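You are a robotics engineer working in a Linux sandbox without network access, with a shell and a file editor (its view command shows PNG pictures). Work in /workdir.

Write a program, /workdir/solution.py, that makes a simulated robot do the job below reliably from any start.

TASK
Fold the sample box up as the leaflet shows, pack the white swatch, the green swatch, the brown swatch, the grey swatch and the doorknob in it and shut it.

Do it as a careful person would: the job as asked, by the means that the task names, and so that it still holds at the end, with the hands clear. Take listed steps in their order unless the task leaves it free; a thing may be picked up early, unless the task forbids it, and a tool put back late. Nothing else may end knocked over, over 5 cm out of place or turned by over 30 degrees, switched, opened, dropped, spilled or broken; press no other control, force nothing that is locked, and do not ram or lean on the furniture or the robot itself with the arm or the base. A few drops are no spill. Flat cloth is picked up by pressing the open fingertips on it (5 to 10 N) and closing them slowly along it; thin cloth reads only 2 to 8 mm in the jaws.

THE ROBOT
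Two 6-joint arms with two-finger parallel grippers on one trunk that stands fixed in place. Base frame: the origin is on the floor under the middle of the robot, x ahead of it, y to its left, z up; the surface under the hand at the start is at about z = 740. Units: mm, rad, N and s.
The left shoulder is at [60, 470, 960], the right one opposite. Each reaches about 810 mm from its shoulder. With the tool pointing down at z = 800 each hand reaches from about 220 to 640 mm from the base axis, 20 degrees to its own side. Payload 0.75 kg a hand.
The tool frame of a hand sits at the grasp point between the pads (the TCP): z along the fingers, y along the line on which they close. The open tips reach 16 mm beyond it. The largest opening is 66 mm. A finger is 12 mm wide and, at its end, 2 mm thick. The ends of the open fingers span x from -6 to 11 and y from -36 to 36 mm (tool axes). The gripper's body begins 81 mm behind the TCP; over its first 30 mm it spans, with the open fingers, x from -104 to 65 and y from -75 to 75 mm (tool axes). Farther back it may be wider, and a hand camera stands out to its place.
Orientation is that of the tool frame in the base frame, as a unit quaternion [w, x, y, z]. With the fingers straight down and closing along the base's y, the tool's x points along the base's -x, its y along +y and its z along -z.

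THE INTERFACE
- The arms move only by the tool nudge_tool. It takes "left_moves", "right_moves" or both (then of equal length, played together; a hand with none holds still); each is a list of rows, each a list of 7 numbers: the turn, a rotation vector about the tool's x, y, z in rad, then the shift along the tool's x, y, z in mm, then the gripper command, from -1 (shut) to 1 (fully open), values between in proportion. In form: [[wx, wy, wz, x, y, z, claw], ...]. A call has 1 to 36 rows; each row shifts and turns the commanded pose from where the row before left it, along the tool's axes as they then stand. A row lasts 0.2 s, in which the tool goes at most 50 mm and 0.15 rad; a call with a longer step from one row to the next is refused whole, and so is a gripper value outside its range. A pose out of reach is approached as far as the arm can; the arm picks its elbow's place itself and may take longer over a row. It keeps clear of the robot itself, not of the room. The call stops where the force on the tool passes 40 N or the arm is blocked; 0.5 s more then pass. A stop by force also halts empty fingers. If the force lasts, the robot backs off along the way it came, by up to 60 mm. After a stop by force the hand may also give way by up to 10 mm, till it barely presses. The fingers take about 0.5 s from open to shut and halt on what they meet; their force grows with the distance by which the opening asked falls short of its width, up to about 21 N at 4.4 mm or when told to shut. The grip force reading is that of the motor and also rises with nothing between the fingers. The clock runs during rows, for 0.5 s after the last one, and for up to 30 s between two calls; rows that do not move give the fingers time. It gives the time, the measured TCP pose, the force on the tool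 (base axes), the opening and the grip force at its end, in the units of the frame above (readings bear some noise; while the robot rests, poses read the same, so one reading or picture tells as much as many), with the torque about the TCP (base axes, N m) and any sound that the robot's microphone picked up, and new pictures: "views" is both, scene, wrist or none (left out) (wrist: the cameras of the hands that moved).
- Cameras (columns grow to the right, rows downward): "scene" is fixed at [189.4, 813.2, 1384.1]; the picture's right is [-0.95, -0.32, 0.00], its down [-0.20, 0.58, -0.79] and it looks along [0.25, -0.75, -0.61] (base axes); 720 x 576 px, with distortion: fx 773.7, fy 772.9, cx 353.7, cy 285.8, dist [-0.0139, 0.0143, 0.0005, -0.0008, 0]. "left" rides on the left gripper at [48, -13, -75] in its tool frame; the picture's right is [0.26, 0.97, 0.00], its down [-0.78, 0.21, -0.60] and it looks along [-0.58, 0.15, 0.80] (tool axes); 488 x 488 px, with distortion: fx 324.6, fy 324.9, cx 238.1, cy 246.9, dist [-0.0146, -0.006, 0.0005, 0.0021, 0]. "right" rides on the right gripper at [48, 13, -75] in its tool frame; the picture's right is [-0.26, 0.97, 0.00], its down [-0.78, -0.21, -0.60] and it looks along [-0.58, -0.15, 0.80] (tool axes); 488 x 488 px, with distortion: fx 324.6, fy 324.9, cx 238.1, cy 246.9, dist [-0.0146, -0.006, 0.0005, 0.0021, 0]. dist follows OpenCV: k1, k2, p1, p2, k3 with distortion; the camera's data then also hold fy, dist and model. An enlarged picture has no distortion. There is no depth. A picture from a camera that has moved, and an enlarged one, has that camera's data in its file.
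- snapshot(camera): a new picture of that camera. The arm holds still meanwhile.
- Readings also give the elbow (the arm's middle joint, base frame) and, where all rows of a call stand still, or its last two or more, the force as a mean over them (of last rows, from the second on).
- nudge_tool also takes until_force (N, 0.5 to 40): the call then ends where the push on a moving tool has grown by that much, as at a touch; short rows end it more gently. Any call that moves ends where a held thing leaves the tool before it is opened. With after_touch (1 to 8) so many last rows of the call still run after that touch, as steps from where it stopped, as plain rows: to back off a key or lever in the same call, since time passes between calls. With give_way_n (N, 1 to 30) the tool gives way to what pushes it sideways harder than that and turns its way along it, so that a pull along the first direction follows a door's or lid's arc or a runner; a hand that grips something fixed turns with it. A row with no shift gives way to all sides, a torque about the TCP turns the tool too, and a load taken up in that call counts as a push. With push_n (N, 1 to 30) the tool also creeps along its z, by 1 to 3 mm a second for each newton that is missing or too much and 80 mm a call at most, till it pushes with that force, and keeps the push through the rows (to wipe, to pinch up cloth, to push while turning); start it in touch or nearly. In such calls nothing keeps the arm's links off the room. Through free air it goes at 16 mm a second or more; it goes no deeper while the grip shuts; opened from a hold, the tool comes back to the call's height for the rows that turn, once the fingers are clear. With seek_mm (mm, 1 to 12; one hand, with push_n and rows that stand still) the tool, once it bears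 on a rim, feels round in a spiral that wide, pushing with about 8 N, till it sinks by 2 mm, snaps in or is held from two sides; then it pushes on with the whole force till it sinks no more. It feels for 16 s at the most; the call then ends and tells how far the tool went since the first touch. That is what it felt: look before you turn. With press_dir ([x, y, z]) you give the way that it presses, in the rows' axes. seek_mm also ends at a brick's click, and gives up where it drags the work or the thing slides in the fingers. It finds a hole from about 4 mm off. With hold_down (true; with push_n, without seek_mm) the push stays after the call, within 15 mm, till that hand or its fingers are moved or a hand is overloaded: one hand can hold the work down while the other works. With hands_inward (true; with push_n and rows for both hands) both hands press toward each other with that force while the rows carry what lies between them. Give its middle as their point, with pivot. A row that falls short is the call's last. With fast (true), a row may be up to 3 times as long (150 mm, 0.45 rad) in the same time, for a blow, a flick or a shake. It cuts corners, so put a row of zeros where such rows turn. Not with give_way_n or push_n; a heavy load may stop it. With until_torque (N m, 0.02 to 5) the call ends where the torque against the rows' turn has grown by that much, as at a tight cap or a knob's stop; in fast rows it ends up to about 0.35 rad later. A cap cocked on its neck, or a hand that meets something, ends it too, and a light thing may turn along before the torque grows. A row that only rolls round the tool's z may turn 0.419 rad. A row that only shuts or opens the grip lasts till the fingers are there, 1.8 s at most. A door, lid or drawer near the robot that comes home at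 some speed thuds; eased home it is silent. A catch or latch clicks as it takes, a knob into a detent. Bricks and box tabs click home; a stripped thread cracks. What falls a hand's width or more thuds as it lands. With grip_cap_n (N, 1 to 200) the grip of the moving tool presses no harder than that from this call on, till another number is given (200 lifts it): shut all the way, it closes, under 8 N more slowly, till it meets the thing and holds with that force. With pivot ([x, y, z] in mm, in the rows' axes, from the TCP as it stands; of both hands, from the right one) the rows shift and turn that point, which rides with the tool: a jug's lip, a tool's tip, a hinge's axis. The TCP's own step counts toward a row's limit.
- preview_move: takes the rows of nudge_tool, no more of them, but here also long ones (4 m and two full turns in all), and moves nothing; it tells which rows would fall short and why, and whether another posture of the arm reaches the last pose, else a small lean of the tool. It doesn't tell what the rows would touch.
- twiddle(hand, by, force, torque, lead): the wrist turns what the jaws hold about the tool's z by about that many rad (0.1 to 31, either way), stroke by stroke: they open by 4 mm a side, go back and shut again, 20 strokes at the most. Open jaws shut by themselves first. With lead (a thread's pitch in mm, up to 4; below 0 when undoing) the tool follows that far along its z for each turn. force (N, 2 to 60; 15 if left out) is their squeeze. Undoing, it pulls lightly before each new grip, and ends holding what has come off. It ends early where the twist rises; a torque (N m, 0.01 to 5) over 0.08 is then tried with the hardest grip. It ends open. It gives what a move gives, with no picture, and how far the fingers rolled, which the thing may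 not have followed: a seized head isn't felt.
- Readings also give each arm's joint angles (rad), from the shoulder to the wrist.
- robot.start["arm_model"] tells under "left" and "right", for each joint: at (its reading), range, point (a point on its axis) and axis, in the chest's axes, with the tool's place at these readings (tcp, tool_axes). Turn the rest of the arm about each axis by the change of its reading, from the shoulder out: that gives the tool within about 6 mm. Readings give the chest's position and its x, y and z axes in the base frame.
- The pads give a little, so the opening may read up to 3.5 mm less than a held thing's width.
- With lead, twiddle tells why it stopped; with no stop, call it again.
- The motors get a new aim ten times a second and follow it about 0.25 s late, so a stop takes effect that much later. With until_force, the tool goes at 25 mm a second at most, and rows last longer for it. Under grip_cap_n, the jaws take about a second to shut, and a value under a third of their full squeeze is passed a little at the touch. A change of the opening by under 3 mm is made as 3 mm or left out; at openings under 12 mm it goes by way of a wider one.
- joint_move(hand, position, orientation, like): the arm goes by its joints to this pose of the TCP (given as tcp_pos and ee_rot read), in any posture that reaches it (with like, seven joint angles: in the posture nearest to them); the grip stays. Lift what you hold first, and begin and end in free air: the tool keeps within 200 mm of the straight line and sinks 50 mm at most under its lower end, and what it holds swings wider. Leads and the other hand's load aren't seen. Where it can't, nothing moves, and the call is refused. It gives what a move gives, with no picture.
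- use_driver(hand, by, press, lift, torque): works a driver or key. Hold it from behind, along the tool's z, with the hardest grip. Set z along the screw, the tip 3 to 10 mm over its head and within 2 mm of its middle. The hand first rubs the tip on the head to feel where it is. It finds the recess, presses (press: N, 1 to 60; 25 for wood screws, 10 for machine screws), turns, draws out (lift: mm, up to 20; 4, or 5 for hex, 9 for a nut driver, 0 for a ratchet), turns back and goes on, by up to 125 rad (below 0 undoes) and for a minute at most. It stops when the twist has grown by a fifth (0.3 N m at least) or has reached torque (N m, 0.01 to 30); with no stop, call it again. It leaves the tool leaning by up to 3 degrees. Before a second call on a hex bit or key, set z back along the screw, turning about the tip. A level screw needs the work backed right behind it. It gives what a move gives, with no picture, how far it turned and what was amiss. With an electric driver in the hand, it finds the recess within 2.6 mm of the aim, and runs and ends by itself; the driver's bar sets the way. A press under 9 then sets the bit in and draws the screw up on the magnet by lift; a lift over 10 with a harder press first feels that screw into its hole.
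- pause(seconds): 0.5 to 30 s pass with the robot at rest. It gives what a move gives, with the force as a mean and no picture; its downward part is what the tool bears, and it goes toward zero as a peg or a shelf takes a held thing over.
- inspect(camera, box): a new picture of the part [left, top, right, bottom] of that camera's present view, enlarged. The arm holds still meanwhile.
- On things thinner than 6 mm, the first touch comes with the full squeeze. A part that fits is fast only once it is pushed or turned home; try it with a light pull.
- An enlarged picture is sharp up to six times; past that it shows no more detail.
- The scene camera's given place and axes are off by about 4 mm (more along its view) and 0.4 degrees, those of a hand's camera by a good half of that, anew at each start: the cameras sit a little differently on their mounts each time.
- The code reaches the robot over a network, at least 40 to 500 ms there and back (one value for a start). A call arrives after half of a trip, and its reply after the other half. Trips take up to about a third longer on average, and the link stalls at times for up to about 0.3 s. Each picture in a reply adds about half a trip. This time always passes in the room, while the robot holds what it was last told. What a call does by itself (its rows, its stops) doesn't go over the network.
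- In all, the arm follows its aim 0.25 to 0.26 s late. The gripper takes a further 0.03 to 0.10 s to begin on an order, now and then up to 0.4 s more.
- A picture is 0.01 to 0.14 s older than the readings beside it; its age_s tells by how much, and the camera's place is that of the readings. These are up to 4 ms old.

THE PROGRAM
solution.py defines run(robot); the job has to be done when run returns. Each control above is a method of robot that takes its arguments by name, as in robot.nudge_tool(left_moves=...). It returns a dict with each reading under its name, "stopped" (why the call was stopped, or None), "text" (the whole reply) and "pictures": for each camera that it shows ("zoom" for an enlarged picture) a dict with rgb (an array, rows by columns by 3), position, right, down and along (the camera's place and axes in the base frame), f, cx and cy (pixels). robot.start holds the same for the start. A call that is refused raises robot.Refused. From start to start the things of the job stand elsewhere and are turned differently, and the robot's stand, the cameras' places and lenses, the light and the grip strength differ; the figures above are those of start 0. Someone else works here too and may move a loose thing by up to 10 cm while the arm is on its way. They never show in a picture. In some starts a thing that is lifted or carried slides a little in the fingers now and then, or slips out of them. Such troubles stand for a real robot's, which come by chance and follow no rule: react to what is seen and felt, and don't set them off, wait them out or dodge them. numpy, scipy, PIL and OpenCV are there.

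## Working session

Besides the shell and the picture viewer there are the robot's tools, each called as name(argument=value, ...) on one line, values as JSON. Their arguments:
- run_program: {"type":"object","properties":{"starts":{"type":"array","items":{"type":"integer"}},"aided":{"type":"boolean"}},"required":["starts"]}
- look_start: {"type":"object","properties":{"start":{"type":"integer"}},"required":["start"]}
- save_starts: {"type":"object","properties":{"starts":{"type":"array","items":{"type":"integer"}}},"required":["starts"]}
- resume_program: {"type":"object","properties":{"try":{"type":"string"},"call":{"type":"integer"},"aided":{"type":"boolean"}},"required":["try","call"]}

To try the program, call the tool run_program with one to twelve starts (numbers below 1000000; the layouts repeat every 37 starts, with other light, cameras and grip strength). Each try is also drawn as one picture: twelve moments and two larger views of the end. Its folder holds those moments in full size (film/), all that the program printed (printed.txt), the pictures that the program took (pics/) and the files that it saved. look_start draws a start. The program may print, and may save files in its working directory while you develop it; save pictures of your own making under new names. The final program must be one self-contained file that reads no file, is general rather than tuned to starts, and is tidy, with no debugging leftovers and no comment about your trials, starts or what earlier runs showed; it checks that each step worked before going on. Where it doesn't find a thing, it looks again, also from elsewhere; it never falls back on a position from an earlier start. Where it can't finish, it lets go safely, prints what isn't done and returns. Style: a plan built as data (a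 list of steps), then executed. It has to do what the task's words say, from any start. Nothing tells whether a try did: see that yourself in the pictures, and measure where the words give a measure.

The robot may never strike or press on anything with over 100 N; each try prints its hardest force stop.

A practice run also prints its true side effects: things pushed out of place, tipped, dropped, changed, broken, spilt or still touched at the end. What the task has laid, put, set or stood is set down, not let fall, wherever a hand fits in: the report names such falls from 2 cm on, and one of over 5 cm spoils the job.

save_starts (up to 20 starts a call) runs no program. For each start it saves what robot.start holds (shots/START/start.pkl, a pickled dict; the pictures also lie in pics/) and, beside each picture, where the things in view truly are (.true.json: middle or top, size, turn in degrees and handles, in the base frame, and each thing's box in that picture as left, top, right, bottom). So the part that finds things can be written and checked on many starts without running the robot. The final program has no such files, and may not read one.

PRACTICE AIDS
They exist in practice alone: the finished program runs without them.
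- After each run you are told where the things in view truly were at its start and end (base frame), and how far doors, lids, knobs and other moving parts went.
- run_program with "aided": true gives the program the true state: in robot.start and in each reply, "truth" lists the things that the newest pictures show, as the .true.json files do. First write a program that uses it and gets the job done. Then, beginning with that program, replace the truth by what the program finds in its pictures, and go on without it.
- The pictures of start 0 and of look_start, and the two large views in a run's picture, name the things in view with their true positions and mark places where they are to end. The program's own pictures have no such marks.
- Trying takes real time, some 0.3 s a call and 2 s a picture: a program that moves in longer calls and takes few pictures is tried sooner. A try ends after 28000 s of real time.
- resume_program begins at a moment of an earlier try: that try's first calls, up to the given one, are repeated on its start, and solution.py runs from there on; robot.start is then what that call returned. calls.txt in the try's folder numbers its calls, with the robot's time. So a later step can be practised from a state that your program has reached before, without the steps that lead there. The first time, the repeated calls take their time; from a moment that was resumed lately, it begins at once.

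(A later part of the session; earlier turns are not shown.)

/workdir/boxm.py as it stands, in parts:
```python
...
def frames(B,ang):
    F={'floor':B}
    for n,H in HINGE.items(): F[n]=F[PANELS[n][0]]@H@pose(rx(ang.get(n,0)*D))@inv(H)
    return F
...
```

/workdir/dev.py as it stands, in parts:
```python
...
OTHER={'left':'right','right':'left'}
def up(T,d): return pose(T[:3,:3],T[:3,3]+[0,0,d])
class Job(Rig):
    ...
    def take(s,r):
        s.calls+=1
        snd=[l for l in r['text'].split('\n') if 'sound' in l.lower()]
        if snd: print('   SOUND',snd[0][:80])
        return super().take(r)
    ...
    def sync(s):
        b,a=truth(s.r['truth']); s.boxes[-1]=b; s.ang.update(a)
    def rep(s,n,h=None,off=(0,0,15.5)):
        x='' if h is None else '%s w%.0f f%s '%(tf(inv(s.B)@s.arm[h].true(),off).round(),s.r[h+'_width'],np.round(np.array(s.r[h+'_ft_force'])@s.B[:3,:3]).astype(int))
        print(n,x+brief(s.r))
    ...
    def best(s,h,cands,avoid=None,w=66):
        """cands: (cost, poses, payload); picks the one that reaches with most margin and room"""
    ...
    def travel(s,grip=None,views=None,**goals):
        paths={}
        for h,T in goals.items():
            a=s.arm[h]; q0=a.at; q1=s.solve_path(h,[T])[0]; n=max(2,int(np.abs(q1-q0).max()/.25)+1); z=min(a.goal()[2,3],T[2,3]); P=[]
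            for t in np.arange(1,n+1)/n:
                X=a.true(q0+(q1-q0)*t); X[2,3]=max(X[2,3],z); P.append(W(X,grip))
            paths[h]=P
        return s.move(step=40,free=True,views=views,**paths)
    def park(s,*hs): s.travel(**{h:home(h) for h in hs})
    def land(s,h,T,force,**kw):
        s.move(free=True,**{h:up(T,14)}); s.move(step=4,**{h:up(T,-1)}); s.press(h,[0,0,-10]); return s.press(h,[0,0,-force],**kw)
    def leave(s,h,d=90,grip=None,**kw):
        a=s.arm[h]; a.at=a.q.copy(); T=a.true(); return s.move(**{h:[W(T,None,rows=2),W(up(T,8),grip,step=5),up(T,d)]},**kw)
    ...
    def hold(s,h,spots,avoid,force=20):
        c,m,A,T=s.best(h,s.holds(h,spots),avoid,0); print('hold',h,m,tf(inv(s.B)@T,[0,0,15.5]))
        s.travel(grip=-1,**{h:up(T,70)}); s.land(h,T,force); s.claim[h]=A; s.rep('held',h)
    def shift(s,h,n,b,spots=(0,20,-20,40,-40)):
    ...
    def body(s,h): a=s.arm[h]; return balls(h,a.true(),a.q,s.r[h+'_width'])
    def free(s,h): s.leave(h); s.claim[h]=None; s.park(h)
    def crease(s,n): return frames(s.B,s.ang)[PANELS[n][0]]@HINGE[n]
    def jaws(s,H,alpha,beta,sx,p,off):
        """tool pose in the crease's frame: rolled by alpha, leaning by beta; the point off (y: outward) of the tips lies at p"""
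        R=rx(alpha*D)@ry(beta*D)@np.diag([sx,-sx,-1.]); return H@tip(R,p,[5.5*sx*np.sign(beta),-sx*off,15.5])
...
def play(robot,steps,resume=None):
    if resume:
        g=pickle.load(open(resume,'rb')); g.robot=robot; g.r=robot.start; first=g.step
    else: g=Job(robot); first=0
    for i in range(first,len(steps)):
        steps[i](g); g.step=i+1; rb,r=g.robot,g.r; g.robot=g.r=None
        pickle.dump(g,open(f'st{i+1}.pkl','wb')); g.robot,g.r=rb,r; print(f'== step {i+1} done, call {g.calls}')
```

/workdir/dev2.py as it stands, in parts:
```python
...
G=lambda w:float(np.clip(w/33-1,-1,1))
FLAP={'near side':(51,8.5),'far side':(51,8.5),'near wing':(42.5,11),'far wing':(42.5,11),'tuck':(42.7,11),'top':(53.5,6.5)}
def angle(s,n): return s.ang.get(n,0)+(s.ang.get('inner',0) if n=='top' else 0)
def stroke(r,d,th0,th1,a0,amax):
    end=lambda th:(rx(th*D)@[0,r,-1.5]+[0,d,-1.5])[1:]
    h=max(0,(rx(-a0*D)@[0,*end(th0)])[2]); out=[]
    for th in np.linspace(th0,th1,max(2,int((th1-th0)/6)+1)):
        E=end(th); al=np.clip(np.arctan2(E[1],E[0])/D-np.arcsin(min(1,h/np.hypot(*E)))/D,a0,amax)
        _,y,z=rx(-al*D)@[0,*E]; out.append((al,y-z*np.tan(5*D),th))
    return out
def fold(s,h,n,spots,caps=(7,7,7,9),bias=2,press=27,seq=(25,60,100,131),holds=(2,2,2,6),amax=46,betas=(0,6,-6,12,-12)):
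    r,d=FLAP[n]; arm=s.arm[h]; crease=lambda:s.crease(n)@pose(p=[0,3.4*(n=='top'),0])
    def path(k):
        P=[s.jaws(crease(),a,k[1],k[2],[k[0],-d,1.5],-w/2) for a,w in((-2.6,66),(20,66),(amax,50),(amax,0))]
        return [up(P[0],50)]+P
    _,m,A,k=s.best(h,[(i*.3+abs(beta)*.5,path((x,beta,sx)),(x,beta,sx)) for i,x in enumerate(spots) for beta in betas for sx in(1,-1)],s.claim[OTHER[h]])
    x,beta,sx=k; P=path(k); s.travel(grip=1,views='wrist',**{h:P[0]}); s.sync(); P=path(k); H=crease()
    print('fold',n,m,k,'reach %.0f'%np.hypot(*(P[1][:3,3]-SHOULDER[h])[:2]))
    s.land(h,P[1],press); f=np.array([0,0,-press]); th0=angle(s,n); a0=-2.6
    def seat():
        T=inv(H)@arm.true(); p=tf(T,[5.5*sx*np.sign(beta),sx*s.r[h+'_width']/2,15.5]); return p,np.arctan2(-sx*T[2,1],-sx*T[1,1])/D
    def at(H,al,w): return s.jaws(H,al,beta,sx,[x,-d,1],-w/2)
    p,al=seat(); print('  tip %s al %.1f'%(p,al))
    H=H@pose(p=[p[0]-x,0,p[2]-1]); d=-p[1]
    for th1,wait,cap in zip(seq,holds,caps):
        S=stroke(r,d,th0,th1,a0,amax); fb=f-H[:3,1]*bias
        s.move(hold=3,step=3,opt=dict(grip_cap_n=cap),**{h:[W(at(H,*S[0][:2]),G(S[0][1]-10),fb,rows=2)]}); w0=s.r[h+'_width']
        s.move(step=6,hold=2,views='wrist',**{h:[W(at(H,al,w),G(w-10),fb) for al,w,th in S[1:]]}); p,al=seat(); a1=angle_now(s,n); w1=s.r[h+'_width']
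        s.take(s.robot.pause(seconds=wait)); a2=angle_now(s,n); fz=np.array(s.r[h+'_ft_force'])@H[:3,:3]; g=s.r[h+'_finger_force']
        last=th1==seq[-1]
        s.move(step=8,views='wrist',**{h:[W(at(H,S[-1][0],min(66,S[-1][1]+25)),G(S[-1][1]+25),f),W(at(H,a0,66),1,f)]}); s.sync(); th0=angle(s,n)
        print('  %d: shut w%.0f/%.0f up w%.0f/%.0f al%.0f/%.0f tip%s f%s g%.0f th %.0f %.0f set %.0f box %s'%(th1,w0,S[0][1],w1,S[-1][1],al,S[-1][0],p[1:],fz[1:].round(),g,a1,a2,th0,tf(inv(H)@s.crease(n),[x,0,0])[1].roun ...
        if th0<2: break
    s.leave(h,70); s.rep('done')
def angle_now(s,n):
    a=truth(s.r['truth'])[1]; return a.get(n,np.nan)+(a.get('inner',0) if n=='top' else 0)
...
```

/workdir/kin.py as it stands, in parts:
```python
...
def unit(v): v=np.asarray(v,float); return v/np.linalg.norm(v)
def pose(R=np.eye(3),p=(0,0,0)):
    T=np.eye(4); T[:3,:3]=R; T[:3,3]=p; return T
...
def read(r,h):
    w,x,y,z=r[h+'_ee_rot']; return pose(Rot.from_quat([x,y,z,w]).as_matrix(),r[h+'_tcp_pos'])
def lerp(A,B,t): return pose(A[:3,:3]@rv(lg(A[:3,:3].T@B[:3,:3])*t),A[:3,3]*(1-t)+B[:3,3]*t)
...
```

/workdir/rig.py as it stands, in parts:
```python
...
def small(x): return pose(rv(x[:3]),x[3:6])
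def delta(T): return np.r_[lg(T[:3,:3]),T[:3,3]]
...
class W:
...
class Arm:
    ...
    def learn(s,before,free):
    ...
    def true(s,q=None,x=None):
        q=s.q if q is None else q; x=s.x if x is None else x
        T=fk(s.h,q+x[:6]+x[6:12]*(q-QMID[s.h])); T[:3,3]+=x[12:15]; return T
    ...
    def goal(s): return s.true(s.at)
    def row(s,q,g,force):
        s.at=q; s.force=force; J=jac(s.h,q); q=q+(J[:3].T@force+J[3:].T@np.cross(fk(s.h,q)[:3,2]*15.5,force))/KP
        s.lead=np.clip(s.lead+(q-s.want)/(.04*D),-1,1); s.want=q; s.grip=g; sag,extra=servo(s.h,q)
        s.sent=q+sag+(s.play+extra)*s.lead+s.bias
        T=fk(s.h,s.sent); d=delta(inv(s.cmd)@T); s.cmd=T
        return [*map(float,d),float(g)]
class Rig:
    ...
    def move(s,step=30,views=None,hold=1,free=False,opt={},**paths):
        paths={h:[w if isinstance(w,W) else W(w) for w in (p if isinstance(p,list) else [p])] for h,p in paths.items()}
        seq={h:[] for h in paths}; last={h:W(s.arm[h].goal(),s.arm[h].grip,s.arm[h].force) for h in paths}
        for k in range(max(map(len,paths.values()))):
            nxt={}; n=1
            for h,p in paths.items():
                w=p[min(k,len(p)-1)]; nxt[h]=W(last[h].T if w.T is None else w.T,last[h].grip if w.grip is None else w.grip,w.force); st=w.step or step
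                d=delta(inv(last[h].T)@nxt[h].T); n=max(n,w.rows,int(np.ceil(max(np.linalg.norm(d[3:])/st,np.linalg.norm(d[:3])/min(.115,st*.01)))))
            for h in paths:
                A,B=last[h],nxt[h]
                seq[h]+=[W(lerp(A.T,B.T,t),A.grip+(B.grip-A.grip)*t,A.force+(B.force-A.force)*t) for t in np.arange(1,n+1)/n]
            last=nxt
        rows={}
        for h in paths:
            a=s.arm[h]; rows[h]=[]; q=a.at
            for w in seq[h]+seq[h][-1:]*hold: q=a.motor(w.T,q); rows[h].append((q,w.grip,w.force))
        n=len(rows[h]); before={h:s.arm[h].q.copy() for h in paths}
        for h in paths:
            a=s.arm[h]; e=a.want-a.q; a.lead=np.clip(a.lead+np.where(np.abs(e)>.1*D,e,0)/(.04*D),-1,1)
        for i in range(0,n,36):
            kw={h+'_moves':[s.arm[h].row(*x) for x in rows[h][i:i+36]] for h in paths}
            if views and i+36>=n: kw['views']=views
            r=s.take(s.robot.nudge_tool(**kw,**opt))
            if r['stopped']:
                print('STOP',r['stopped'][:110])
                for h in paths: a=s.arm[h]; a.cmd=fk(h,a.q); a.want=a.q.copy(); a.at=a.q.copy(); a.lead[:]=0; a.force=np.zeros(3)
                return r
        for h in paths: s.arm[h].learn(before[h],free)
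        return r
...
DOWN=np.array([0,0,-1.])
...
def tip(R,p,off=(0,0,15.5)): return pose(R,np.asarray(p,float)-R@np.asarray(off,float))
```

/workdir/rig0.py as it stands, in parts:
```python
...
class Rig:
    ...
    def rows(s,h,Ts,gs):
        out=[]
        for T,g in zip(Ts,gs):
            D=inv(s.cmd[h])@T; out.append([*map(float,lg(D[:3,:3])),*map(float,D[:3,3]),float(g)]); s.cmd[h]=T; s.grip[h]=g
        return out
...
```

```bash
cd /workdir; python3 - <<'EOF'
s=open('dev2.py').read()
a=s.index("def fold("); b=s.index("def angle_now")
s=s[:a]+'''def fold(s,h,n,spots,amax=46,betas=(0,6,-6,12,-12),goal=72):
    r,d=FLAP[n]; arm=s.arm[h]; crease=lambda:s.crease(n)@pose(p=[0,3.4*(n=='top'),0])
    def path(k):
        P=[s.jaws(crease(),a,k[1],k[2],[k[0],-d,1.5],-w/2) for a,w in((-2.6,66),(20,66),(amax,50),(amax,0))]
        return [up(P[0],50)]+P
    _,m,A,k=s.best(h,[(i*.3+abs(beta)*.5,path((x,beta,sx)),(x,beta,sx)) for i,x in enumerate(spots) for beta in betas for sx in(1,-1)],s.claim[OTHER[h]])
    x,beta,sx=k; P=path(k); s.travel(grip=1,views='wrist',**{h:P[0]}); s.sync(); P=path(k); H=crease()
    rad=(P[1][:3,3]-SHOULDER[h])*[1,1,0]; back=max(0,unit(rad)@H[:3,1])
    print('fold',n,m,k,'reach %.0f back %.1f'%(np.linalg.norm(rad),back))
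    press=22+5*back; bias=3+9*back; s.land(h,P[1],22); th0=angle(s,n); a0=-2.6
    def seat():
        T=inv(H)@arm.true(); p=tf(T,[5.5*sx*np.sign(beta),sx*s.r[h+'_width']/2,15.5]); return p,np.arctan2(-sx*T[2,1],-sx*T[1,1])/D
    def at(H,al,w): return s.jaws(H,al,beta,sx,[x,-d,1],-w/2)
    for i in range(6):
        p,al=seat(); H=H@pose(p=[p[0]-x,p[1]+d,p[2]-1]); dd=-tf(inv(crease())@H,[x,-d,0])[1]
        th1,cap,over,wait=(25+23*(n=='top'),7,8,1) if th0<5 else (th0+50,7,8,1) if th0<18 else (131,12,4,5)
        S=stroke(r,dd,th0,th1,a0,amax); fb=DOWN*press-H[:3,1]*bias
        s.move(hold=3,step=3,opt=dict(grip_cap_n=cap),**{h:[W(at(H,*S[0][:2]),G(S[0][1]-over),DOWN*22,rows=2)]}); w0=s.r[h+'_width']
        s.move(step=7,hold=2,**{h:[W(at(H,al,w),G(w-over),fb) for al,w,th in S[1:]]}); p,al=seat(); w1=s.r[h+'_width']; fz=np.array(s.r[h+'_ft_force'])@H[:3,:3]
        s.take(s.robot.pause(seconds=wait)); a2=angle_now(s,n); g=s.r[h+'_finger_force']; H=H@pose(p=[0,p[1]+d,0])
        a0=np.interp(.55*(a2-13),[4,12],[-2.2,0])
        s.move(step=8,views='wrist',**{h:[W(at(H,al,min(66,w1+25)),G(w1+25),DOWN*10),W(at(H,a0,66),1,DOWN*10)]}); s.sync(); th0=angle(s,n)
        print('  %d d%.0f: shut w%.0f/%.0f up w%.0f/%.0f al%.0f tip%s f%s g%.0f th %.0f set %.0f'%(th1,dd,w0,S[0][1],w1,S[-1][1],al,p[1:],fz[1:].round(),g,a2,th0))
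        if th0>goal: break
    s.leave(h,70); s.rep('done')
'''+s[b:]
open('dev2.py','w').write(s)
EOF
cat > solution.py <<'EOF'
import sys; sys.path.insert(0,'/workdir')
from dev2 import *
def run(robot):
    play(robot,[0,0,0,
      lambda g:fold(g,'left','top',[0,-15,15]),
      lambda g:(g.park('left'),fold(g,'right','near wing',[-240,-260,-220])),
      lambda g:fold(g,'right','tuck',[0,-20,20]),
      lambda g:(g.park('right'),g.shift('left','near side',np.array([360,70,0.]))),
      lambda g:fold(g,'left','far side',[-30,-50,-70]),
      lambda g:(g.park('left'),fold(g,'right','far wing',[240,260,220]),g.park('right')),
      ],'/workdir/runs/025_start0/st3.pkl')
EOF
```

```text
(no output)
```

resume_program(try="025_start0", call=40, aided=true)

```text
start 0: the program crashed; ended at 356 s after 87 calls; force stops 2, the hardest at 40 N; side effects: sample box is still touched; sample box left side is still touched; picture: runs/026_start0/film.png
truly, at the start (base frame, mm): sample box middle [403.0, 48.0, 741.0], turned 162.0 degrees; white swatch middle [587.0, 275.0, 749.0], turned 50.0 degrees; sample box inside top [402.0, 47.0, 743.0], turned 162.0 degrees; green swatch middle [374.0, 354.0, 749.0], turned -99.0 degrees; brown swatch middle [550.0, 411.0, 749.0], turned 48.0 degrees; grey swatch middle [320.0, -428.0, 749.0], turned -66.0 degrees; doorknob middle [465.0, -490.0, 751.0], turned -36.0 degrees; sample box back wall middle [367.0, -63.0, 741.0], turned to -0.0 degrees (shut 90.0, open 0.0); sample box right front ear middle [313.0, 200.0, 741.0], turned to -0.0 degrees (shut 90.0, open 0.0); sample box lid middle [333.0, -170.0, 741.0], turned to 0.0 degrees (shut 90.0, open 0.0); sample box right side middle [277.0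, 89.0, 741.0], turned to 0.0 degrees (shut 90.0, open 0.0); sample box right back ear middle [241.0, -23.0, 741.0], turned to 0.0 degrees (shut 90.0, open 0.0); sample box right lid wing middle [216.0, -136.0, 741.0], turned to 0.0 degrees (shut 90.0, open 0.0); sample box front wall middle [439.0, 160.0, 741.0], turned to -0.0 degrees (shut 90.0, open 0.0); sample box wall top middle [447.0, 187.0, 741.0], turned to -0.0 degrees (shut 90.0, open 0.0); sample box inner wall middle [456.0, 214.0, 741.0], turned to -0.0 degrees (shut 90.0, open 0.0)
truly, at the end (base frame, mm): sample box middle [341.0, 62.0, 742.0], turned -177.0 degrees; white swatch middle [587.0, 275.0, 749.0], turned 50.0 degrees; green swatch middle [374.0, 354.0, 749.0], turned -99.0 degrees; brown swatch middle [550.0, 411.0, 749.0], turned 48.0 degrees; grey swatch middle [320.0, -428.0, 749.0], turned -66.0 degrees; doorknob middle [465.0, -490.0, 751.0], turned -36.0 degrees; sample box left front ear middle [457.0, 186.0, 762.0], turned to 0.4 degrees (shut 90.0, open 0.0); sample box left side middle [463.0, 69.0, 762.0], turned to 52.6 degrees (shut 90.0, open 0.0); sample box front wall middle [335.0, 179.0, 742.0], turned to 0.0 degrees (shut 90.0, open 0.0); sample box inner wall middle [333.0, 210.0, 773.0], turned to 12.8 degrees (shut 90.0, open 0.0); sample box wall top middle [334.0, 206.0, 745.0], turned to 69.9 degrees (shut 90.0, open 0.0); sample box left back ear middle [469.0, -48.0, 762.0], turned to 0.2 degrees (shut 90.0, open 0.0); sample box back wall middle [347.0, -55.0, 742.0], turned to 0.0 degrees (shut 90.0, open 0.0); sample box right front ear middle [223.0, 174.0, 766.0], turned to -0.1 degrees (shut 90.0, open 0.0); sample box right side middle [229.0, 56.0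, 767.0], turned to 77.3 degrees (shut 90.0, open 0.0); sample box lid flap middle [358.0, -259.0, 762.0], turned to 74.5 degrees (shut 90.0, open 0.0)
truly, parts that move: sample box back wall turns from 90 (shut) to 0 (open) degrees: -0 at the start, -0.5 to 0.1 on the way, 0 at the end; sample box right front ear turns from 90 (shut) to 0 (open) degrees: -0 at the start, -0.1 to -0 on the way, -0.1 at the end; sample box lid turns from 90 (shut) to 0 (open) degrees: 0 at the start, 0 to 0 on the way, 0 at the end; sample box right side turns from 90 (shut) to 0 (open) degrees: 0 at the start, 0 to 78.9 on the way, 77.3 at the end; sample box right back ear turns from 90 (shut) to 0 (open) degrees: 0 at the start, -0.1 to 0 on the way, -0.1 at the end; sample box right lid wing turns from 90 (shut) to 0 (open) degrees: 0 at the start, 0 to 139.4 on the way, 81.5 at the end; sample box front wall turns from 90 (shut) to 0 (open) degrees: -0 at the start, -0.1 to 0.2 on the way, 0 at the end; sample box wall top turns from 90 (shut) to 0 (open) degrees: -0 at the start, -0 to 122 on the way, 69.9 at the end
23 (right hand): the force on the tool passed its limit at 40 N (the readings are from after th
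  131 d10: shut w43/47 up w30/8 al47 tip[-5.8  6.4] f[0. 4.] g12 th 88 set 49
  131 d2: shut w24/29 up w2/2 al45 tip[-12.1   0.1] f[ 7. 20.] g12 th 129 set 74
done box[435, 62, 742] y-1 t0 LF=74 nW=82 I=13
== step 6 done, call 104
shift (33, -1, 60)
pinched [-112.    1.   25.] w2 f[ 2 -1  3] box[435, 61, 742] y-1 t0 nS=78 I=13 T=70 nW=82
moved [-185.    5.   27.] w2 f[ 4 -9 -5] box[361, 68, 743] y0 t1 nS=77 B=-0 I=13 T=70 nW=82 LF=74
shifted box[361, 69, 742] y0 t0 nS=77 I=13 T=70 LF=74 nW=82
== step 7 done, call 110
fold far side (15, -9, 60) (-70, 0, -1) reach 545 back 0.8
  25 d10: shut w60/61 up w52/60 al17 tip[-13.1   2.5] f[ 8. 20.] g0 th 4 set 4
  25 d8: shut w59/58 up w56/57 al15 tip[-13.1   2.2] f[11. 17.] g6 th 24 set 7
Traceback (most recent call last):
  File "solution.py", line 4, in run
    play(robot,[0,0,0,
    ~~~~^^^^^^^^^^^^^^
  File "/workdir/dev.py", line 151, in play
    steps[i](g); g.step=i+1; rb,r=g.robot,g.r; g.robot=g.r=None
    ~~~~~~~~^^^
  File "solution.py", line 9, in <lambda>
    lambda g:fold(g,'left','far side',[-30,-50,-70]),
             ~~~~^^^^^^^^^^^^^^^^^^^^^^^^^^^^^^^^^^^
  File "/workdir/dev2.py", line 34, in fold
    s.move(step=8,views='wrist',**{h:[W(at(H,al,min(66,w1+25)),G(w1+25),DOWN*10),W(at(H,a0,66),1,DOWN*10)]}); s.sync(); th0=angle(s,n)
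    ~~~~~~^^^^^^^^^^^^^^^^^^^^^^^^^^^^^^^^^^^^^^^^^^^^^^^^^^^^^^^^^^^^^^^^^^^^^^^^^^^^^^^^^^^^^^^^^^^^^^^^^^
  File "/workdir/rig.py", line 87, in move
    r=s.take(s.robot.nudge_tool(**kw,**opt))
             ~~~~~~~~~~~~~~~~~~^^^^^^^^^^^^
Refused: row 1 steps farther than a row can; nothing moved
```

```bash
cd /workdir; head -22 runs/026_start0/printed.txt | cut -c1-140
```

```text
fold top (7, -9, 60) (-15, 0, 1) reach 425 back 0.0
  48 d5: shut w58/59 up w55/56 al42 tip[-6.6  1.2] f[14. 28.] g6 th 48 set 14
  64 d5: shut w55/57 up w52/53 al46 tip[-5.3  1.3] f[15. 29.] g6 th 65 set 25
STOP stopped in row 20 (left hand): the force on the tool passed its limit at 40 N (the readings are from after the
  131 d5: shut w50/52 up w43/4 al47 tip[-3.3  4.5] f[-7.  2.] g8 th 82 set 40
  131 d-0: shut w36/39 up w3/0 al45 tip[-6.8 -0.2] f[15. 21.] g12 th 138 set 83
done box[422, 54, 742] y-1 t0 I=13 T=70 nS=78
== step 4 done, call 62
fold near wing (14, -10, 60) (-240, 0, -1) reach 370 back 0.0
  25 d9: shut w51/52 up w50/51 al17 tip[-11.    1.8] f[11. 26.] g6 th 23 set 7
  57 d10: shut w50/52 up w46/47 al40 tip[-10.9   2. ] f[12. 28.] g6 th 57 set 28
  131 d9: shut w43/46 up w4/7 al46 tip[-10.    1.9] f[14. 30.] g4 th 139 set 82
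done box[427, 55, 742] y-1 t0 nW=82 nS=78 I=13
== step 5 done, call 82
fold tuck (14, -9, 60) (20, 0, 1) reach 390 back 0.0
  25 d10: shut w51/53 up w50/52 al17 tip[-11.2   1.5] f[ 8. 24.] g6 th 24 set 7
  57 d10: shut w50/52 up w46/48 al39 tip[-10.    2.3] f[11. 28.] g6 th 56 set 27
STOP stopped in row 23 (right hand): the force on the tool passed its limit at 40 N (the readings are from after th
  131 d10: shut w43/47 up w30/8 al47 tip[-5.8  6.4] f[0. 4.] g12 th 88 set 49
  131 d2: shut w24/29 up w2/2 al45 tip[-12.1   0.1] f[ 7. 20.] g12 th 129 set 74
done box[435, 62, 742] y-1 t0 LF=74 nW=82 I=13
== step 6 done, call 104
```

```bash
cd /workdir; python3 - <<'EOF'
s=open('rig.py').read()
old=s[s.index("        for i in range(0,n,36):"):s.index("            if views and i+36>=n")]
new='''        out={h:[] for h in paths}
        for k in range(n):
            R={h:s.arm[h].row(*rows[h][k]) for h in paths}
            m=max(int(max(np.linalg.norm(x[:3])/.145,np.linalg.norm(x[3:6])/48))+1 for x in R.values())
            for h,x in R.items():
                P=[lerp(np.eye(4),small(np.array(x[:6])),t) for t in np.arange(m+1)/m]; out[h]+=[[*map(float,delta(inv(A)@B)),x[6]] for A,B in zip(P,P[1:])]
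        n=len(out[h])
        for i in range(0,n,36):
            kw={h+'_moves':out[h][i:i+36] for h in paths}
'''
s=s.replace(old,new); open('rig.py','w').write(s)
s=open('dev2.py').read()
s=s.replace("press=22+5*back; bias=3+9*back;","press=19+8*back; bias=1+11*back;").replace("fb=DOWN*press-H[:3,1]*bias","fb=DOWN*(press-4*(th1>100))-H[:3,1]*bias")
s+='''
def ear2(s,h,n,holdspots,upto=130,wait=5):
    side=PANELS[n][0]; a=s.arm[h]
    def path(sx,ths):
        H=frames(s.B,{side:89})[side]@HINGE[n]; o=np.sign(H[2,0]); P=[]
        for th in ths:
            E=H@pose(rx(th*D)); P.append(tip(aim(DOWN,E[:3,1]*sx),tf(E,[o*(106.5+13),42,0])))
        return P
    ths=np.linspace(0,upto,12)
    _,m,A,sx=s.best(h,[(0,[up(path(sx,[0])[0],60)]+path(sx,ths),sx) for sx in(1,-1)],s.claim[OTHER[h]],30); print('ear',n,m,sx)
    if s.claim[OTHER[h]] is None: s.hold(OTHER[h],holdspots,np.vstack([A,s.body(h)]),16)
    s.travel(grip=.3,views='wrist',**{h:up(path(sx,[0])[0],60)}); s.sync(); P=path(sx,ths)
    s.move(step=15,free=True,**{h:P[0]}); s.move(hold=2,opt=dict(grip_cap_n=200),**{h:W(None,-1,rows=3)}); s.rep(' pinched',h)
    s.move(step=10,**{h:P[1:]}); s.rep(' turned',h); s.take(s.robot.pause(seconds=wait))
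    back=path(sx,np.linspace(upto,82,5))
    s.move(step=12,views='wrist',**{h:back[1:]+[W(None,-.3,rows=3),W(up(back[-1],65),step=25)]}); s.sync(); s.rep(' set')
def front_lift(s,h,phi=75):
    def path(sx):
        P=[]
        for t in np.linspace(0,1,8):
            a=dict(s.ang); a['front']=s.ang['front']+(phi-s.ang['front'])*t; a['top']-=8*t; a['inner']-=8*t
            E=frames(s.B,a)['inner']@HINGE['inner']; P.append(tip(aim(-E[:3,1],E[:3,0]*sx),tf(E,[0,22,0])))
        return P
    _,m,A,sx=s.best(h,[(0,[up(path(sx)[0],50)]+path(sx),sx) for sx in(1,-1)],s.claim[OTHER[h]],30); print('front lift',m,sx)
    s.travel(grip=.3,views='wrist',**{h:up(path(sx)[0],50)}); s.sync(); P=path(sx)
    s.move(step=15,free=True,**{h:P[0]}); s.move(hold=2,opt=dict(grip_cap_n=200),**{h:W(None,-1,rows=3)}); s.rep(' pinched',h)
    s.move(step=10,**{h:P[1:]}); s.rep(' turned',h); s.take(s.robot.pause(seconds=5))
    s.move(step=12,views='wrist',**{h:[P[-2],P[-3],W(None,.3,rows=3),W(P[-3]@pose(p=[0,0,-45]),step=25),up(P[-3]@pose(p=[0,0,-45]),40)]}); s.sync(); s.rep(' set')
def fork(s,h,holdspots):
    def path(sx):
        H=s.crease('front'); p0=s.ang['front']+4
        def key(phi,al,w,s2,back=0,wide=0):
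            T=s.jaws(H,al,0,sx,rx(phi*D)@[0,s2,-1.5],w/2)@pose(p=[0,-sx*wide/2,-back]); return W(T,G(w+wide))
        al=max(p0-100,-55)
        return [[key(p0,al,42,32,65,20),key(p0,al,42,32,0,20),key(p0,al,42,32)],[key(p,al+(p-p0)*(-10-al)/(91-p0),42,32) for p in np.linspace(p0,91,6)[1:]],[key(91,-6,34,22),key(91,-2,24,14)],[key(91,0,10,11)]]
    _,m,A,sx=s.best(h,[(0,[w.T for p in path(sx) for w in p],sx) for sx in(1,-1)],s.claim[OTHER[h]],50); print('fork',m,sx)
    if s.claim[OTHER[h]] is None: s.hold(OTHER[h],holdspots,np.vstack([A,s.body(h)]),22)
    s.travel(grip=path(sx)[0][0].grip,views='wrist',**{h:up(path(sx)[0][0].T,20)}); s.sync(); P=path(sx)
    for p in P: s.move(step=7,views='both',**{h:p}); s.rep(' fork',h)
    s.move(hold=3,views='both',opt=dict(grip_cap_n=200),**{h:W(None,-1,rows=3)}); s.rep(' squeezed',h); s.take(s.robot.pause(seconds=3)); s.rep(' held')
    s.move(views='both',**{h:[W(None,.2,rows=3),up(P[-1][-1].T,80)]}); s.sync(); s.rep(' set')
'''
open('dev2.py','w').write(s)
EOF
cat > solution.py <<'EOF'
import sys; sys.path.insert(0,'/workdir')
from dev2 import *
LID=[(0,-200),(0,-230),(0,-170)]; FL=[(0,115),(0,70),(0,40)]
def run(robot):
    play(robot,[0]*7+[
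      lambda g:fold(g,'left','far side',[-30,-50,-70]),
      lambda g:(g.park('left'),fold(g,'right','far wing',[240,260,220]),g.park('right')),
      lambda g:g.shift('left','near side',np.array([360,20,0.])),
      lambda g:(g.park('left'),ear2(g,'left','near front ear',LID),ear2(g,'left','far front ear',LID),g.park('left'),g.free('right')),
      lambda g:(ear2(g,'right','near back ear',FL),ear2(g,'right','far back ear',FL),g.park('right'),g.free('left')),
      lambda g:front_lift(g,'left'),
      lambda g:fork(g,'left',LID),
      ],'/workdir/runs/026_start0/st7.pkl')
EOF
```

```text
(no output)
```

resume_program(try="026_start0", call=110, aided=true)

```text
start 0: the program crashed; ended at 437 s after 41 calls; force stops 2, the hardest at 40 N; side effects: sample box lid is still touched; sample box left dust is still touched; picture: runs/027_start0/film.png
truly, at the start (base frame, mm): sample box middle [403.0, 48.0, 741.0], turned 162.0 degrees; white swatch middle [587.0, 275.0, 749.0], turned 50.0 degrees; sample box inside top [402.0, 47.0, 743.0], turned 162.0 degrees; green swatch middle [374.0, 354.0, 749.0], turned -99.0 degrees; brown swatch middle [550.0, 411.0, 749.0], turned 48.0 degrees; grey swatch middle [320.0, -428.0, 749.0], turned -66.0 degrees; doorknob middle [465.0, -490.0, 751.0], turned -36.0 degrees; sample box back wall middle [367.0, -63.0, 741.0], turned to -0.0 degrees (shut 90.0, open 0.0); sample box right front ear middle [313.0, 200.0, 741.0], turned to -0.0 degrees (shut 90.0, open 0.0); sample box lid middle [333.0, -170.0, 741.0], turned to 0.0 degrees (shut 90.0, open 0.0); sample box right side middle [277.0, 89.0, 741.0], turned to 0.0 degrees (shut 90.0, open 0.0); sample box right back ear middle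 [241.0, -23.0, 741.0], turned to 0.0 degrees (shut 90.0, open 0.0); sample box right lid wing middle [216.0, -136.0, 741.0], turned to 0.0 degrees (shut 90.0, open 0.0); sample box front wall middle [439.0, 160.0, 741.0], turned to -0.0 degrees (shut 90.0, open 0.0); sample box wall top middle [447.0, 187.0, 741.0], turned to -0.0 degrees (shut 90.0, open 0.0); sample box inner wall middle [456.0, 214.0, 741.0], turned to -0.0 degrees (shut 90.0, open 0.0)
truly, at the end (base frame, mm): sample box middle [314.0, 60.0, 742.0], turned -180.0 degrees; white swatch middle [587.0, 275.0, 749.0], turned 50.0 degrees; sample box inside top [314.0, 58.0, 743.0], turned -180.0 degrees; green swatch middle [374.0, 354.0, 749.0], turned -99.0 degrees; brown swatch middle [550.0, 411.0, 749.0], turned 48.0 degrees; grey swatch middle [320.0, -428.0, 749.0], turned -66.0 degrees; doorknob middle [465.0, -490.0, 751.0], turned -36.0 degrees; sample box left lid wing middle [437.0, -172.0, 743.0], turned to 5.5 degrees (shut 90.0, open 0.0); sample box lid middle [315.0, -169.0, 741.0], turned to 0.0 degrees (shut 90.0, open 0.0); sample box left back ear middle [426.0, -56.0, 766.0], turned to 0.2 degrees (shut 90.0, open 0.0); sample box lid flap middle [315.0, -261.0, 762.0], turned to 74.4 degrees (shut 90.0, open 0.0); sample box back wall middle [314.0, -57.0, 742.0], turned to -0.0 degrees (shut 90.0, open 0.0); sample box right lid wing middle [210.0, -173.0, 761.0], turned to 81.4 degrees (shut 90.0, open 0.0); sample box inner wall middle [313.0, 213.0, 772.0], turned to 11.8 degrees (shut 90.0, open 0.0); sample box left side middle [425.0, 61.0, 767.0], turned to 77.8 degrees (shut 90.0, open 0.0); sample box right back ear middle [202.0, -57.0, 766.0], turned to -0.1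 degrees (shut 90.0, open 0.0)
truly, parts that move: sample box back wall turns from 90 (shut) to 0 (open) degrees: -0 at the start, -0.5 to 0.1 on the way, -0 at the end; sample box right front ear turns from 90 (shut) to 0 (open) degrees: -0 at the start, -0.1 to -0 on the way, -0.1 at the end; sample box lid turns from 90 (shut) to 0 (open) degrees: 0 at the start, -0.1 to 0 on the way, 0 at the end; sample box right side turns from 90 (shut) to 0 (open) degrees: 0 at the start, 0 to 78.3 on the way, 77.3 at the end; sample box right back ear turns from 90 (shut) to 0 (open) degrees: 0 at the start, -0.1 to 0 on the way, -0.1 at the end; sample box right lid wing turns from 90 (shut) to 0 (open) degrees: 0 at the start, 0 to 139.4 on the way, 81.4 at the end; sample box front wall turns from 90 (shut) to 0 (open) degrees: -0 at the start, -0.1 to 0.6 on the way, 0.6 at the end; sample box wall top turns from 90 (shut) to 0 (open) degrees: -0 at the start, -0 to 122 on the way, 62.1 at the end
e (15, -9, 60) (-70, 0, -1) reach 545 back 0.8
  25 d10: shut w61/61 up w50/60 al17 tip[-13.7   2.3] f[ 7. 20.] g0 th 4 set 4
  25 d8: shut w59/59 up w56/58 al15 tip[-13.4   2.2] f[ 9. 17.] g6 th 23 set 7
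  56 d7: shut w57/57 up w48/53 al42 tip[-9.5  2.4] f[ 2. 26.] g6 th 52 set 24
  131 d-0: shut w45/45 up w43/0 al47 tip[-16.7   2.4] f[ 1. 38.] g10 th 73 set 41
  131 d1: shut w33/38 up w16/1 al46 tip[-13.    2.2] f[ 2. 33.] g10 th 120 set 68
  131 d2: shut w14/18 up w2/2 al46 tip[-14.    1.8] f[-3. 31.] g13 th 132 set 78
done box[320, 59, 742] y1 t0 fS=78 fFE=-2 F=1 I=12 T=62 LF=74 nS=77
== step 8 done, call 140
fold far wing (23, -9, 60) (240, 0, -1) reach 484 back 0.8
  25 d10: shut w54/53 up w44/52 al16 tip[-16.6   1.2] f[ 5. 18.] g0 th 5 set 5
Traceback (most recent call last):
  File "solution.py", line 5, in run
    play(robot,[0]*7+[
    ~~~~^^^^^^^^^^^^^^
  File "/workdir/dev.py", line 151, in play
    steps[i](g); g.step=i+1; rb,r=g.robot,g.r; g.robot=g.r=None
    ~~~~~~~~^^^
  File "solution.py", line 7, in <lambda>
    lambda g:(g.park('left'),fold(g,'right','far wing',[240,260,220]),g.park('right')),
                             ~~~~^^^^^^^^^^^^^^^^^^^^^^^^^^^^^^^^^^^^
  File "/workdir/dev2.py", line 31, in fold
    s.move(step=7,hold=2,**{h:[W(at(H,al,w),G(w-over),fb) for al,w,th in S[1:]]}); p,al=seat(); w1=s.r[h+'_width']; fz=np.array(s.r[h+'_ft_force'])@H[:3,:3]
    ~~~~~~^^^^^^^^^^^^^^^^^^^^^^^^^^^^^^^^^^^^^^^^^^^^^^^^^^^^^^^^^^^^^^^^^^^^^^^
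  File "/workdir/rig.py", line 80, in move
    for w in seq[h]+seq[h][-1:]*hold: q=a.motor(w.T,q); rows[h].append((q,w.grip,w.force))
                                        ~~~~~~~^^^^^^^
  File "/workdir/rig.py", line 44, in motor
    if (q<QMIN+.01).any() or (q>QMAX-.01).any(): raise ValueError(f'{s.h} joint limit {(q/D).round()}')
                                                 ^^^^^^^^^^^^^^^^^^^^^^^^^^^^^^^^^^^^^^^^^^^^^^^^^^^^^^
ValueError: right joint limit [  48.   33.  110.  -54.   29. -179.]
```

```bash
cd /workdir; python3 - <<'EOF'
s=open('rig.py').read()
s=s.replace("s.sent=q+sag+(s.play+extra)*s.lead+s.bias","s.sent=q+sag+(s.play+extra)*s.lead*np.interp(np.linalg.norm(force),[5,18],[1,.5])+s.bias")
open('rig.py','w').write(s)
s=open('dev2.py').read()
s=s.replace("press=19+8*back; bias=1+11*back;","press=24+5*back; bias=3+5*back;")
s=s.replace("for a,w in((-2.6,66),(20,66),(amax,50),(amax,0))]\n        return [up(P[0],50)]+P\n    _,m,A,k=s.best(h,[(i*.3+abs(beta)*.5","for a,w in((-2.6,66),(10,66),(20,66),(33,66),(amax,50),(amax,0))]\n        return [up(P[0],50)]+P\n    _,m,A,k=s.best(h,[(i*.3+abs(beta)*.5")
open('dev2.py','w').write(s)
EOF
cat > solution.py <<'EOF'
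import sys; sys.path.insert(0,'/workdir')
from dev2 import *
LID=[(0,-200),(0,-230),(0,-170)]; FL=[(0,115),(0,70),(0,40)]
def run(robot):
    play(robot,[0]*8+[
      lambda g:g.shift('left','near side',np.array([365,25,0.])),
      lambda g:(g.park('left'),fold(g,'right','far wing',[240,260,220]),g.park('right')),
      lambda g:(ear2(g,'left','near front ear',LID),ear2(g,'left','far front ear',LID),g.park('left'),g.free('right')),
      lambda g:(ear2(g,'right','near back ear',FL),ear2(g,'right','far back ear',FL),g.park('right'),g.free('left')),
      lambda g:front_lift(g,'left'),
      lambda g:fork(g,'left',LID),
      ],'/workdir/runs/027_start0/st8.pkl')
EOF
```

```text
(no output)
```

resume_program(try="027_start0", call=140, aided=true)

```text
start 0: the program crashed; ended at 631 s after 69 calls; force stops 1, the hardest at 40 N; side effects: sample box front is still touched; picture: runs/028_start0/film.png
truly, at the start (base frame, mm): sample box middle [403.0, 48.0, 741.0], turned 162.0 degrees; white swatch middle [587.0, 275.0, 749.0], turned 50.0 degrees; sample box inside top [402.0, 47.0, 743.0], turned 162.0 degrees; green swatch middle [374.0, 354.0, 749.0], turned -99.0 degrees; brown swatch middle [550.0, 411.0, 749.0], turned 48.0 degrees; grey swatch middle [320.0, -428.0, 749.0], turned -66.0 degrees; doorknob middle [465.0, -490.0, 751.0], turned -36.0 degrees; sample box back wall middle [367.0, -63.0, 741.0], turned to -0.0 degrees (shut 90.0, open 0.0); sample box right front ear middle [313.0, 200.0, 741.0], turned to -0.0 degrees (shut 90.0, open 0.0); sample box lid middle [333.0, -170.0, 741.0], turned to 0.0 degrees (shut 90.0, open 0.0); sample box right side middle [277.0, 89.0, 741.0], turned to 0.0 degrees (shut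 90.0, open 0.0); sample box right back ear middle [241.0, -23.0, 741.0], turned to 0.0 degrees (shut 90.0, open 0.0); sample box right lid wing middle [216.0, -136.0, 741.0], turned to 0.0 degrees (shut 90.0, open 0.0); sample box front wall middle [439.0, 160.0, 741.0], turned to -0.0 degrees (shut 90.0, open 0.0); sample box wall top middle [447.0, 187.0, 741.0], turned to -0.0 degrees (shut 90.0, open 0.0); sample box inner wall middle [456.0, 214.0, 741.0], turned to -0.0 degrees (shut 90.0, open 0.0)
truly, at the end (base frame, mm): sample box middle [355.0, 12.0, 742.0], turned -152.0 degrees; white swatch middle [587.0, 275.0, 749.0], turned 50.0 degrees; sample box inside top [356.0, 11.0, 743.0], turned -152.0 degrees; green swatch middle [374.0, 354.0, 749.0], turned -99.0 degrees; brown swatch middle [550.0, 411.0, 749.0], turned 48.0 degrees; grey swatch middle [320.0, -428.0, 749.0], turned -66.0 degrees; doorknob middle [465.0, -490.0, 751.0], turned -36.0 degrees; sample box front wall middle [300.0, 116.0, 741.0], turned to 0.0 degrees (shut 90.0, open 0.0); sample box wall top middle [287.0, 140.0, 745.0], turned to 59.3 degrees (shut 90.0, open 0.0); sample box inner wall middle [283.0, 149.0, 771.0], turned to 11.7 degrees (shut 90.0, open 0.0); sample box right back ear middle [302.0, -148.0, 762.0], turned to -9.1 degrees (shut 90.0, open 0.0); sample box left front ear middle [398.0, 168.0, 767.0], turned to 1.4 degrees (shut 90.0, open 0.0); sample box back wall middle [410.0, -91.0, 742.0], turned to -0.1 degrees (shut 90.0, open 0.0); sample box right front ear middle [196.0, 61.0, 765.0], turned to 1.3 degrees (shut 90.0, open 0.0); sample box right side middle [251.0, -43.0, 765.0], turned to 63.5 degrees (shut 90.0, open 0.0); sample box left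 side middle [454.0, 65.0, 767.0], turned to 77.8 degrees (shut 90.0, open 0.0)
truly, parts that move: sample box back wall turns from 90 (shut) to 0 (open) degrees: -0 at the start, -1.9 to 2.3 on the way, -0.1 at the end; sample box right front ear turns from 90 (shut) to 0 (open) degrees: -0 at the start, -0.1 to 4.3 on the way, 1.3 at the end; sample box lid turns from 90 (shut) to 0 (open) degrees: 0 at the start, -0.8 to 0.1 on the way, 0.1 at the end; sample box right side turns from 90 (shut) to 0 (open) degrees: 0 at the start, 0 to 79 on the way, 63.5 at the end; sample box right back ear turns from 90 (shut) to 0 (open) degrees: 0 at the start, -9.8 to 0 on the way, -9.1 at the end; sample box right lid wing turns from 90 (shut) to 0 (open) degrees: 0 at the start, 0 to 81.5 on the way, 72 at the end; sample box front wall turns from 90 (shut) to 0 (open) degrees: -0 at the start, -0 to 1.9 on the way, 0 at the end; sample box wall top turns from 90 (shut) to 0 (open) degrees: -0 at the start, -0 to 69.9 on the way, 59.3 at the end
12
ear far front ear (30, 45, 143) 1
 pinched [108. 119.  31.] w2 f[-7  6  5] box[313, 62, 742] y1 t0 fFE=-1 nW=81 I=12 fW=71 LF=74 T=62
STOP stopped in row 19 (left hand): the arm was blocked; the commanded pose is now the measured one
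 turned [ 85. 115.  39.] w20 f[ 0  2 -1] box[297, 51, 745] y7 t2 fFE=2 B=2 nW=81 fS=84 fW=71 I=12 LF=74
STOP stopped in row 5 (left hand): the force on the tool passed its limit at 40 N (the readings are from after the 
 set box[360, 12, 744] y29 t2 fFE=2 nW=72 B=-2 I=12 F=2 fS=88 T=59 nS=64 L=-1
== step 11 done, call 197
ear near back ear (30, 45, 60) -1
hold left (27, 24, 44) [ -0.  115.    3.3]
held [  1. 116.   1.] w0 f[ 0 -1 11] box[355, 12, 742] y28 t0 T=59 I=12 fFE=1 nFE=1 fS=78 nS=66 nW=72
 pinched [-107. -132.   14.] w0 f[ 0 -1  3] box[355, 12, 742] y28 t0 nBE=-9 T=59 I=12 nW=72 fFE=1 nFE=1 nS=63
 turned [-73. -62.  17.] w0 f[ 6  3 -5] box[355, 12, 742] y28 t0 T=59 I=12 nBE=-9 nS=63 fFE=1 nFE=1 fS=78
 set box[355, 12, 742] y28 t0 T=59 I=12 nBE=-9 fFE=1 nFE=1 nS=64 fS=78
Traceback (most recent call last):
  File "solution.py", line 5, in run
    play(robot,[0]*8+[
    ~~~~^^^^^^^^^^^^^^
  File "/workdir/dev.py", line 151, in play
    steps[i](g); g.step=i+1; rb,r=g.robot,g.r; g.robot=g.r=None
    ~~~~~~~~^^^
  File "solution.py", line 9, in <lambda>
    lambda g:(ear2(g,'right','near back ear',FL),ear2(g,'right','far back ear',FL),g.park('right'),g.free('left')),
                                                 ~~~~^^^^^^^^^^^^^^^^^^^^^^^^^^^^^
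  File "/workdir/dev2.py", line 84, in ear2
    _,m,A,sx=s.best(h,[(0,[up(path(sx,[0])[0],60)]+path(sx,ths),sx) for sx in(1,-1)],s.claim[OTHER[h]],30); print('ear',n,m,sx)
             ~~~~~~^^^^^^^^^^^^^^^^^^^^^^^^^^^^^^^^^^^^^^^^^^^^^^^^^^^^^^^^^^^^^^^^^^^^^^^^^^^^^^^^^^^^^^^
  File "/workdir/dev.py", line 37, in best
    if not out: raise RuntimeError(h+' cannot reach')
                ^^^^^^^^^^^^^^^^^^^^^^^^^^^^^^^^^^^^^
RuntimeError: right cannot reach
```

```bash
cd /workdir; head -22 runs/028_start0/printed.txt | cut -c1-150
```

```text
shift (32, -20, 60)
pinched [-109.   -2.   81.] w28 f[0 2 3] box[320, 59, 742] y1 t0 nS=77 F=1 I=12 T=62 LF=74 fS=78
moved [-66. -37.  82.] w0 f[-3 10  1] box[320, 59, 742] y1 t0 nS=77 F=1 fS=78 nW=81 I=12
shifted box[320, 59, 742] y1 t0 nS=77 LF=74 fS=78 F=1 nW=81
== step 9 done, call 145
fold far wing (20, -9, 60) (240, 0, 1) reach 484 back 0.8
  25 d11: shut w55/54 up w54/52 al16 tip[-12.8   1.3] f[ 9. 21.] g6 th 24 set 8
  57 d12: shut w55/54 up w48/49 al38 tip[-10.8   1.9] f[ 1. 27.] g6 th 59 set 29
  131 d11: shut w48/47 up w33/9 al46 tip[-6.7  3. ] f[ 9. 28.] g13 th 79 set 45
  131 d1: shut w25/30 up w14/1 al46 tip[-9.4  1.9] f[ 5. 27.] g11 th 116 set 67
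  131 d0: shut w11/15 up w9/1 al45 tip[-9.1  1.7] f[ 6. 25.] g11 th 120 set 71
  131 d0: shut w8/12 up w9/1 al46 tip[-9.5  1.6] f[ 4. 26.] g10 th 120 set 71
done box[313, 62, 742] y1 t0 fW=71 LF=74 fS=78 nW=81 I=12
== step 10 done, call 177
ear near front ear (18, -20, 60) 1
hold right (26, 34, 138) [   0. -200.    4.]
held [  -0. -202.    7.] w0 f[ 1  1 14] box[313, 62, 742] y1 t0 nW=81 fW=71 LF=74 nS=77 fS=78
 pinched [-106.  127.   85.] w29 f[ 1 -3  2] box[313, 62, 742] y1 t0 nW=81 fW=71 LF=74 I=12
 turned [-76.  55.  84.] w0 f[-3  7  1] box[313, 62, 742] y1 t0 nS=77 nW=81 fW=71 LF=74
 set box[313, 62, 742] y1 t0 nW=81 fW=71 LF=74 I=12
ear far front ear (30, 45, 143) 1
 pinched [108. 119.  31.] w2 f[-7  6  5] box[313, 62, 742] y1 t0 fFE=-1 nW=81 I=12 fW=71 LF=74 T=62
```

```bash
cd /workdir
python3 - <<'EOF'
s=open('rig.py').read()
s=s.replace("        for h in paths: s.arm[h].learn(before[h],free)","""        for h in paths:
            if np.linalg.norm((s.arm[h].goal()-s.arm[h].true())[:3,3])>20: raise RuntimeError('short: '+r['text'][:600])
            s.arm[h].learn(before[h],free)""")
open('rig.py','w').write(s)
s=open('dev2.py').read()
a=s.index("    for i in range(6):"); b=s.index("        th1,cap,over,wait=")
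s=s[:a]+"""    for i in range(6):
        if i: s.leave(h,15); s.sync(); H=crease(); s.land(h,at(H,a0,66),22)
        p,al=seat(); H=H@pose(p=[p[0]-x,p[1]+d,p[2]-1]); dd=-tf(inv(crease())@H,[x,-d,0])[1]
"""+s[b:]
open('dev2.py','w').write(s)
EOF
cat > solution.py <<'EOF'
import sys; sys.path.insert(0,'/workdir')
from dev2 import *
LID=[(0,-200),(0,-230),(0,-170)]; FL=[(0,115),(0,70),(0,40)]
def run(robot):
    play(robot,[0]*3+[
      lambda g:(ear2(g,'left','near front ear',LID),g.park('left'),g.free('right')),
      lambda g:(ear2(g,'right','near back ear',FL),g.park('right'),g.free('left')),
      lambda g:(g.shift('left','near side',np.array([395,70,10*D])),fold(g,'left','far side',[-50,-70])),
      lambda g:(ear2(g,'left','far front ear',LID),g.park('left'),g.free('right')),
      lambda g:(g.shift('left','near side',np.array([400,10,-15*D])),g.park('left'),ear2(g,'right','far back ear',FL),g.park('right'),g.free('left')),
      lambda g:(g.shift('left','near side',np.array([410,30,0])),fold(g,'left','top',[0,-15,15])),
      lambda g:front_lift(g,'left'),
      lambda g:fork(g,'left',LID),
      ],'/workdir/runs/025_start0/st3.pkl')
EOF
```

```text
(no output)
```

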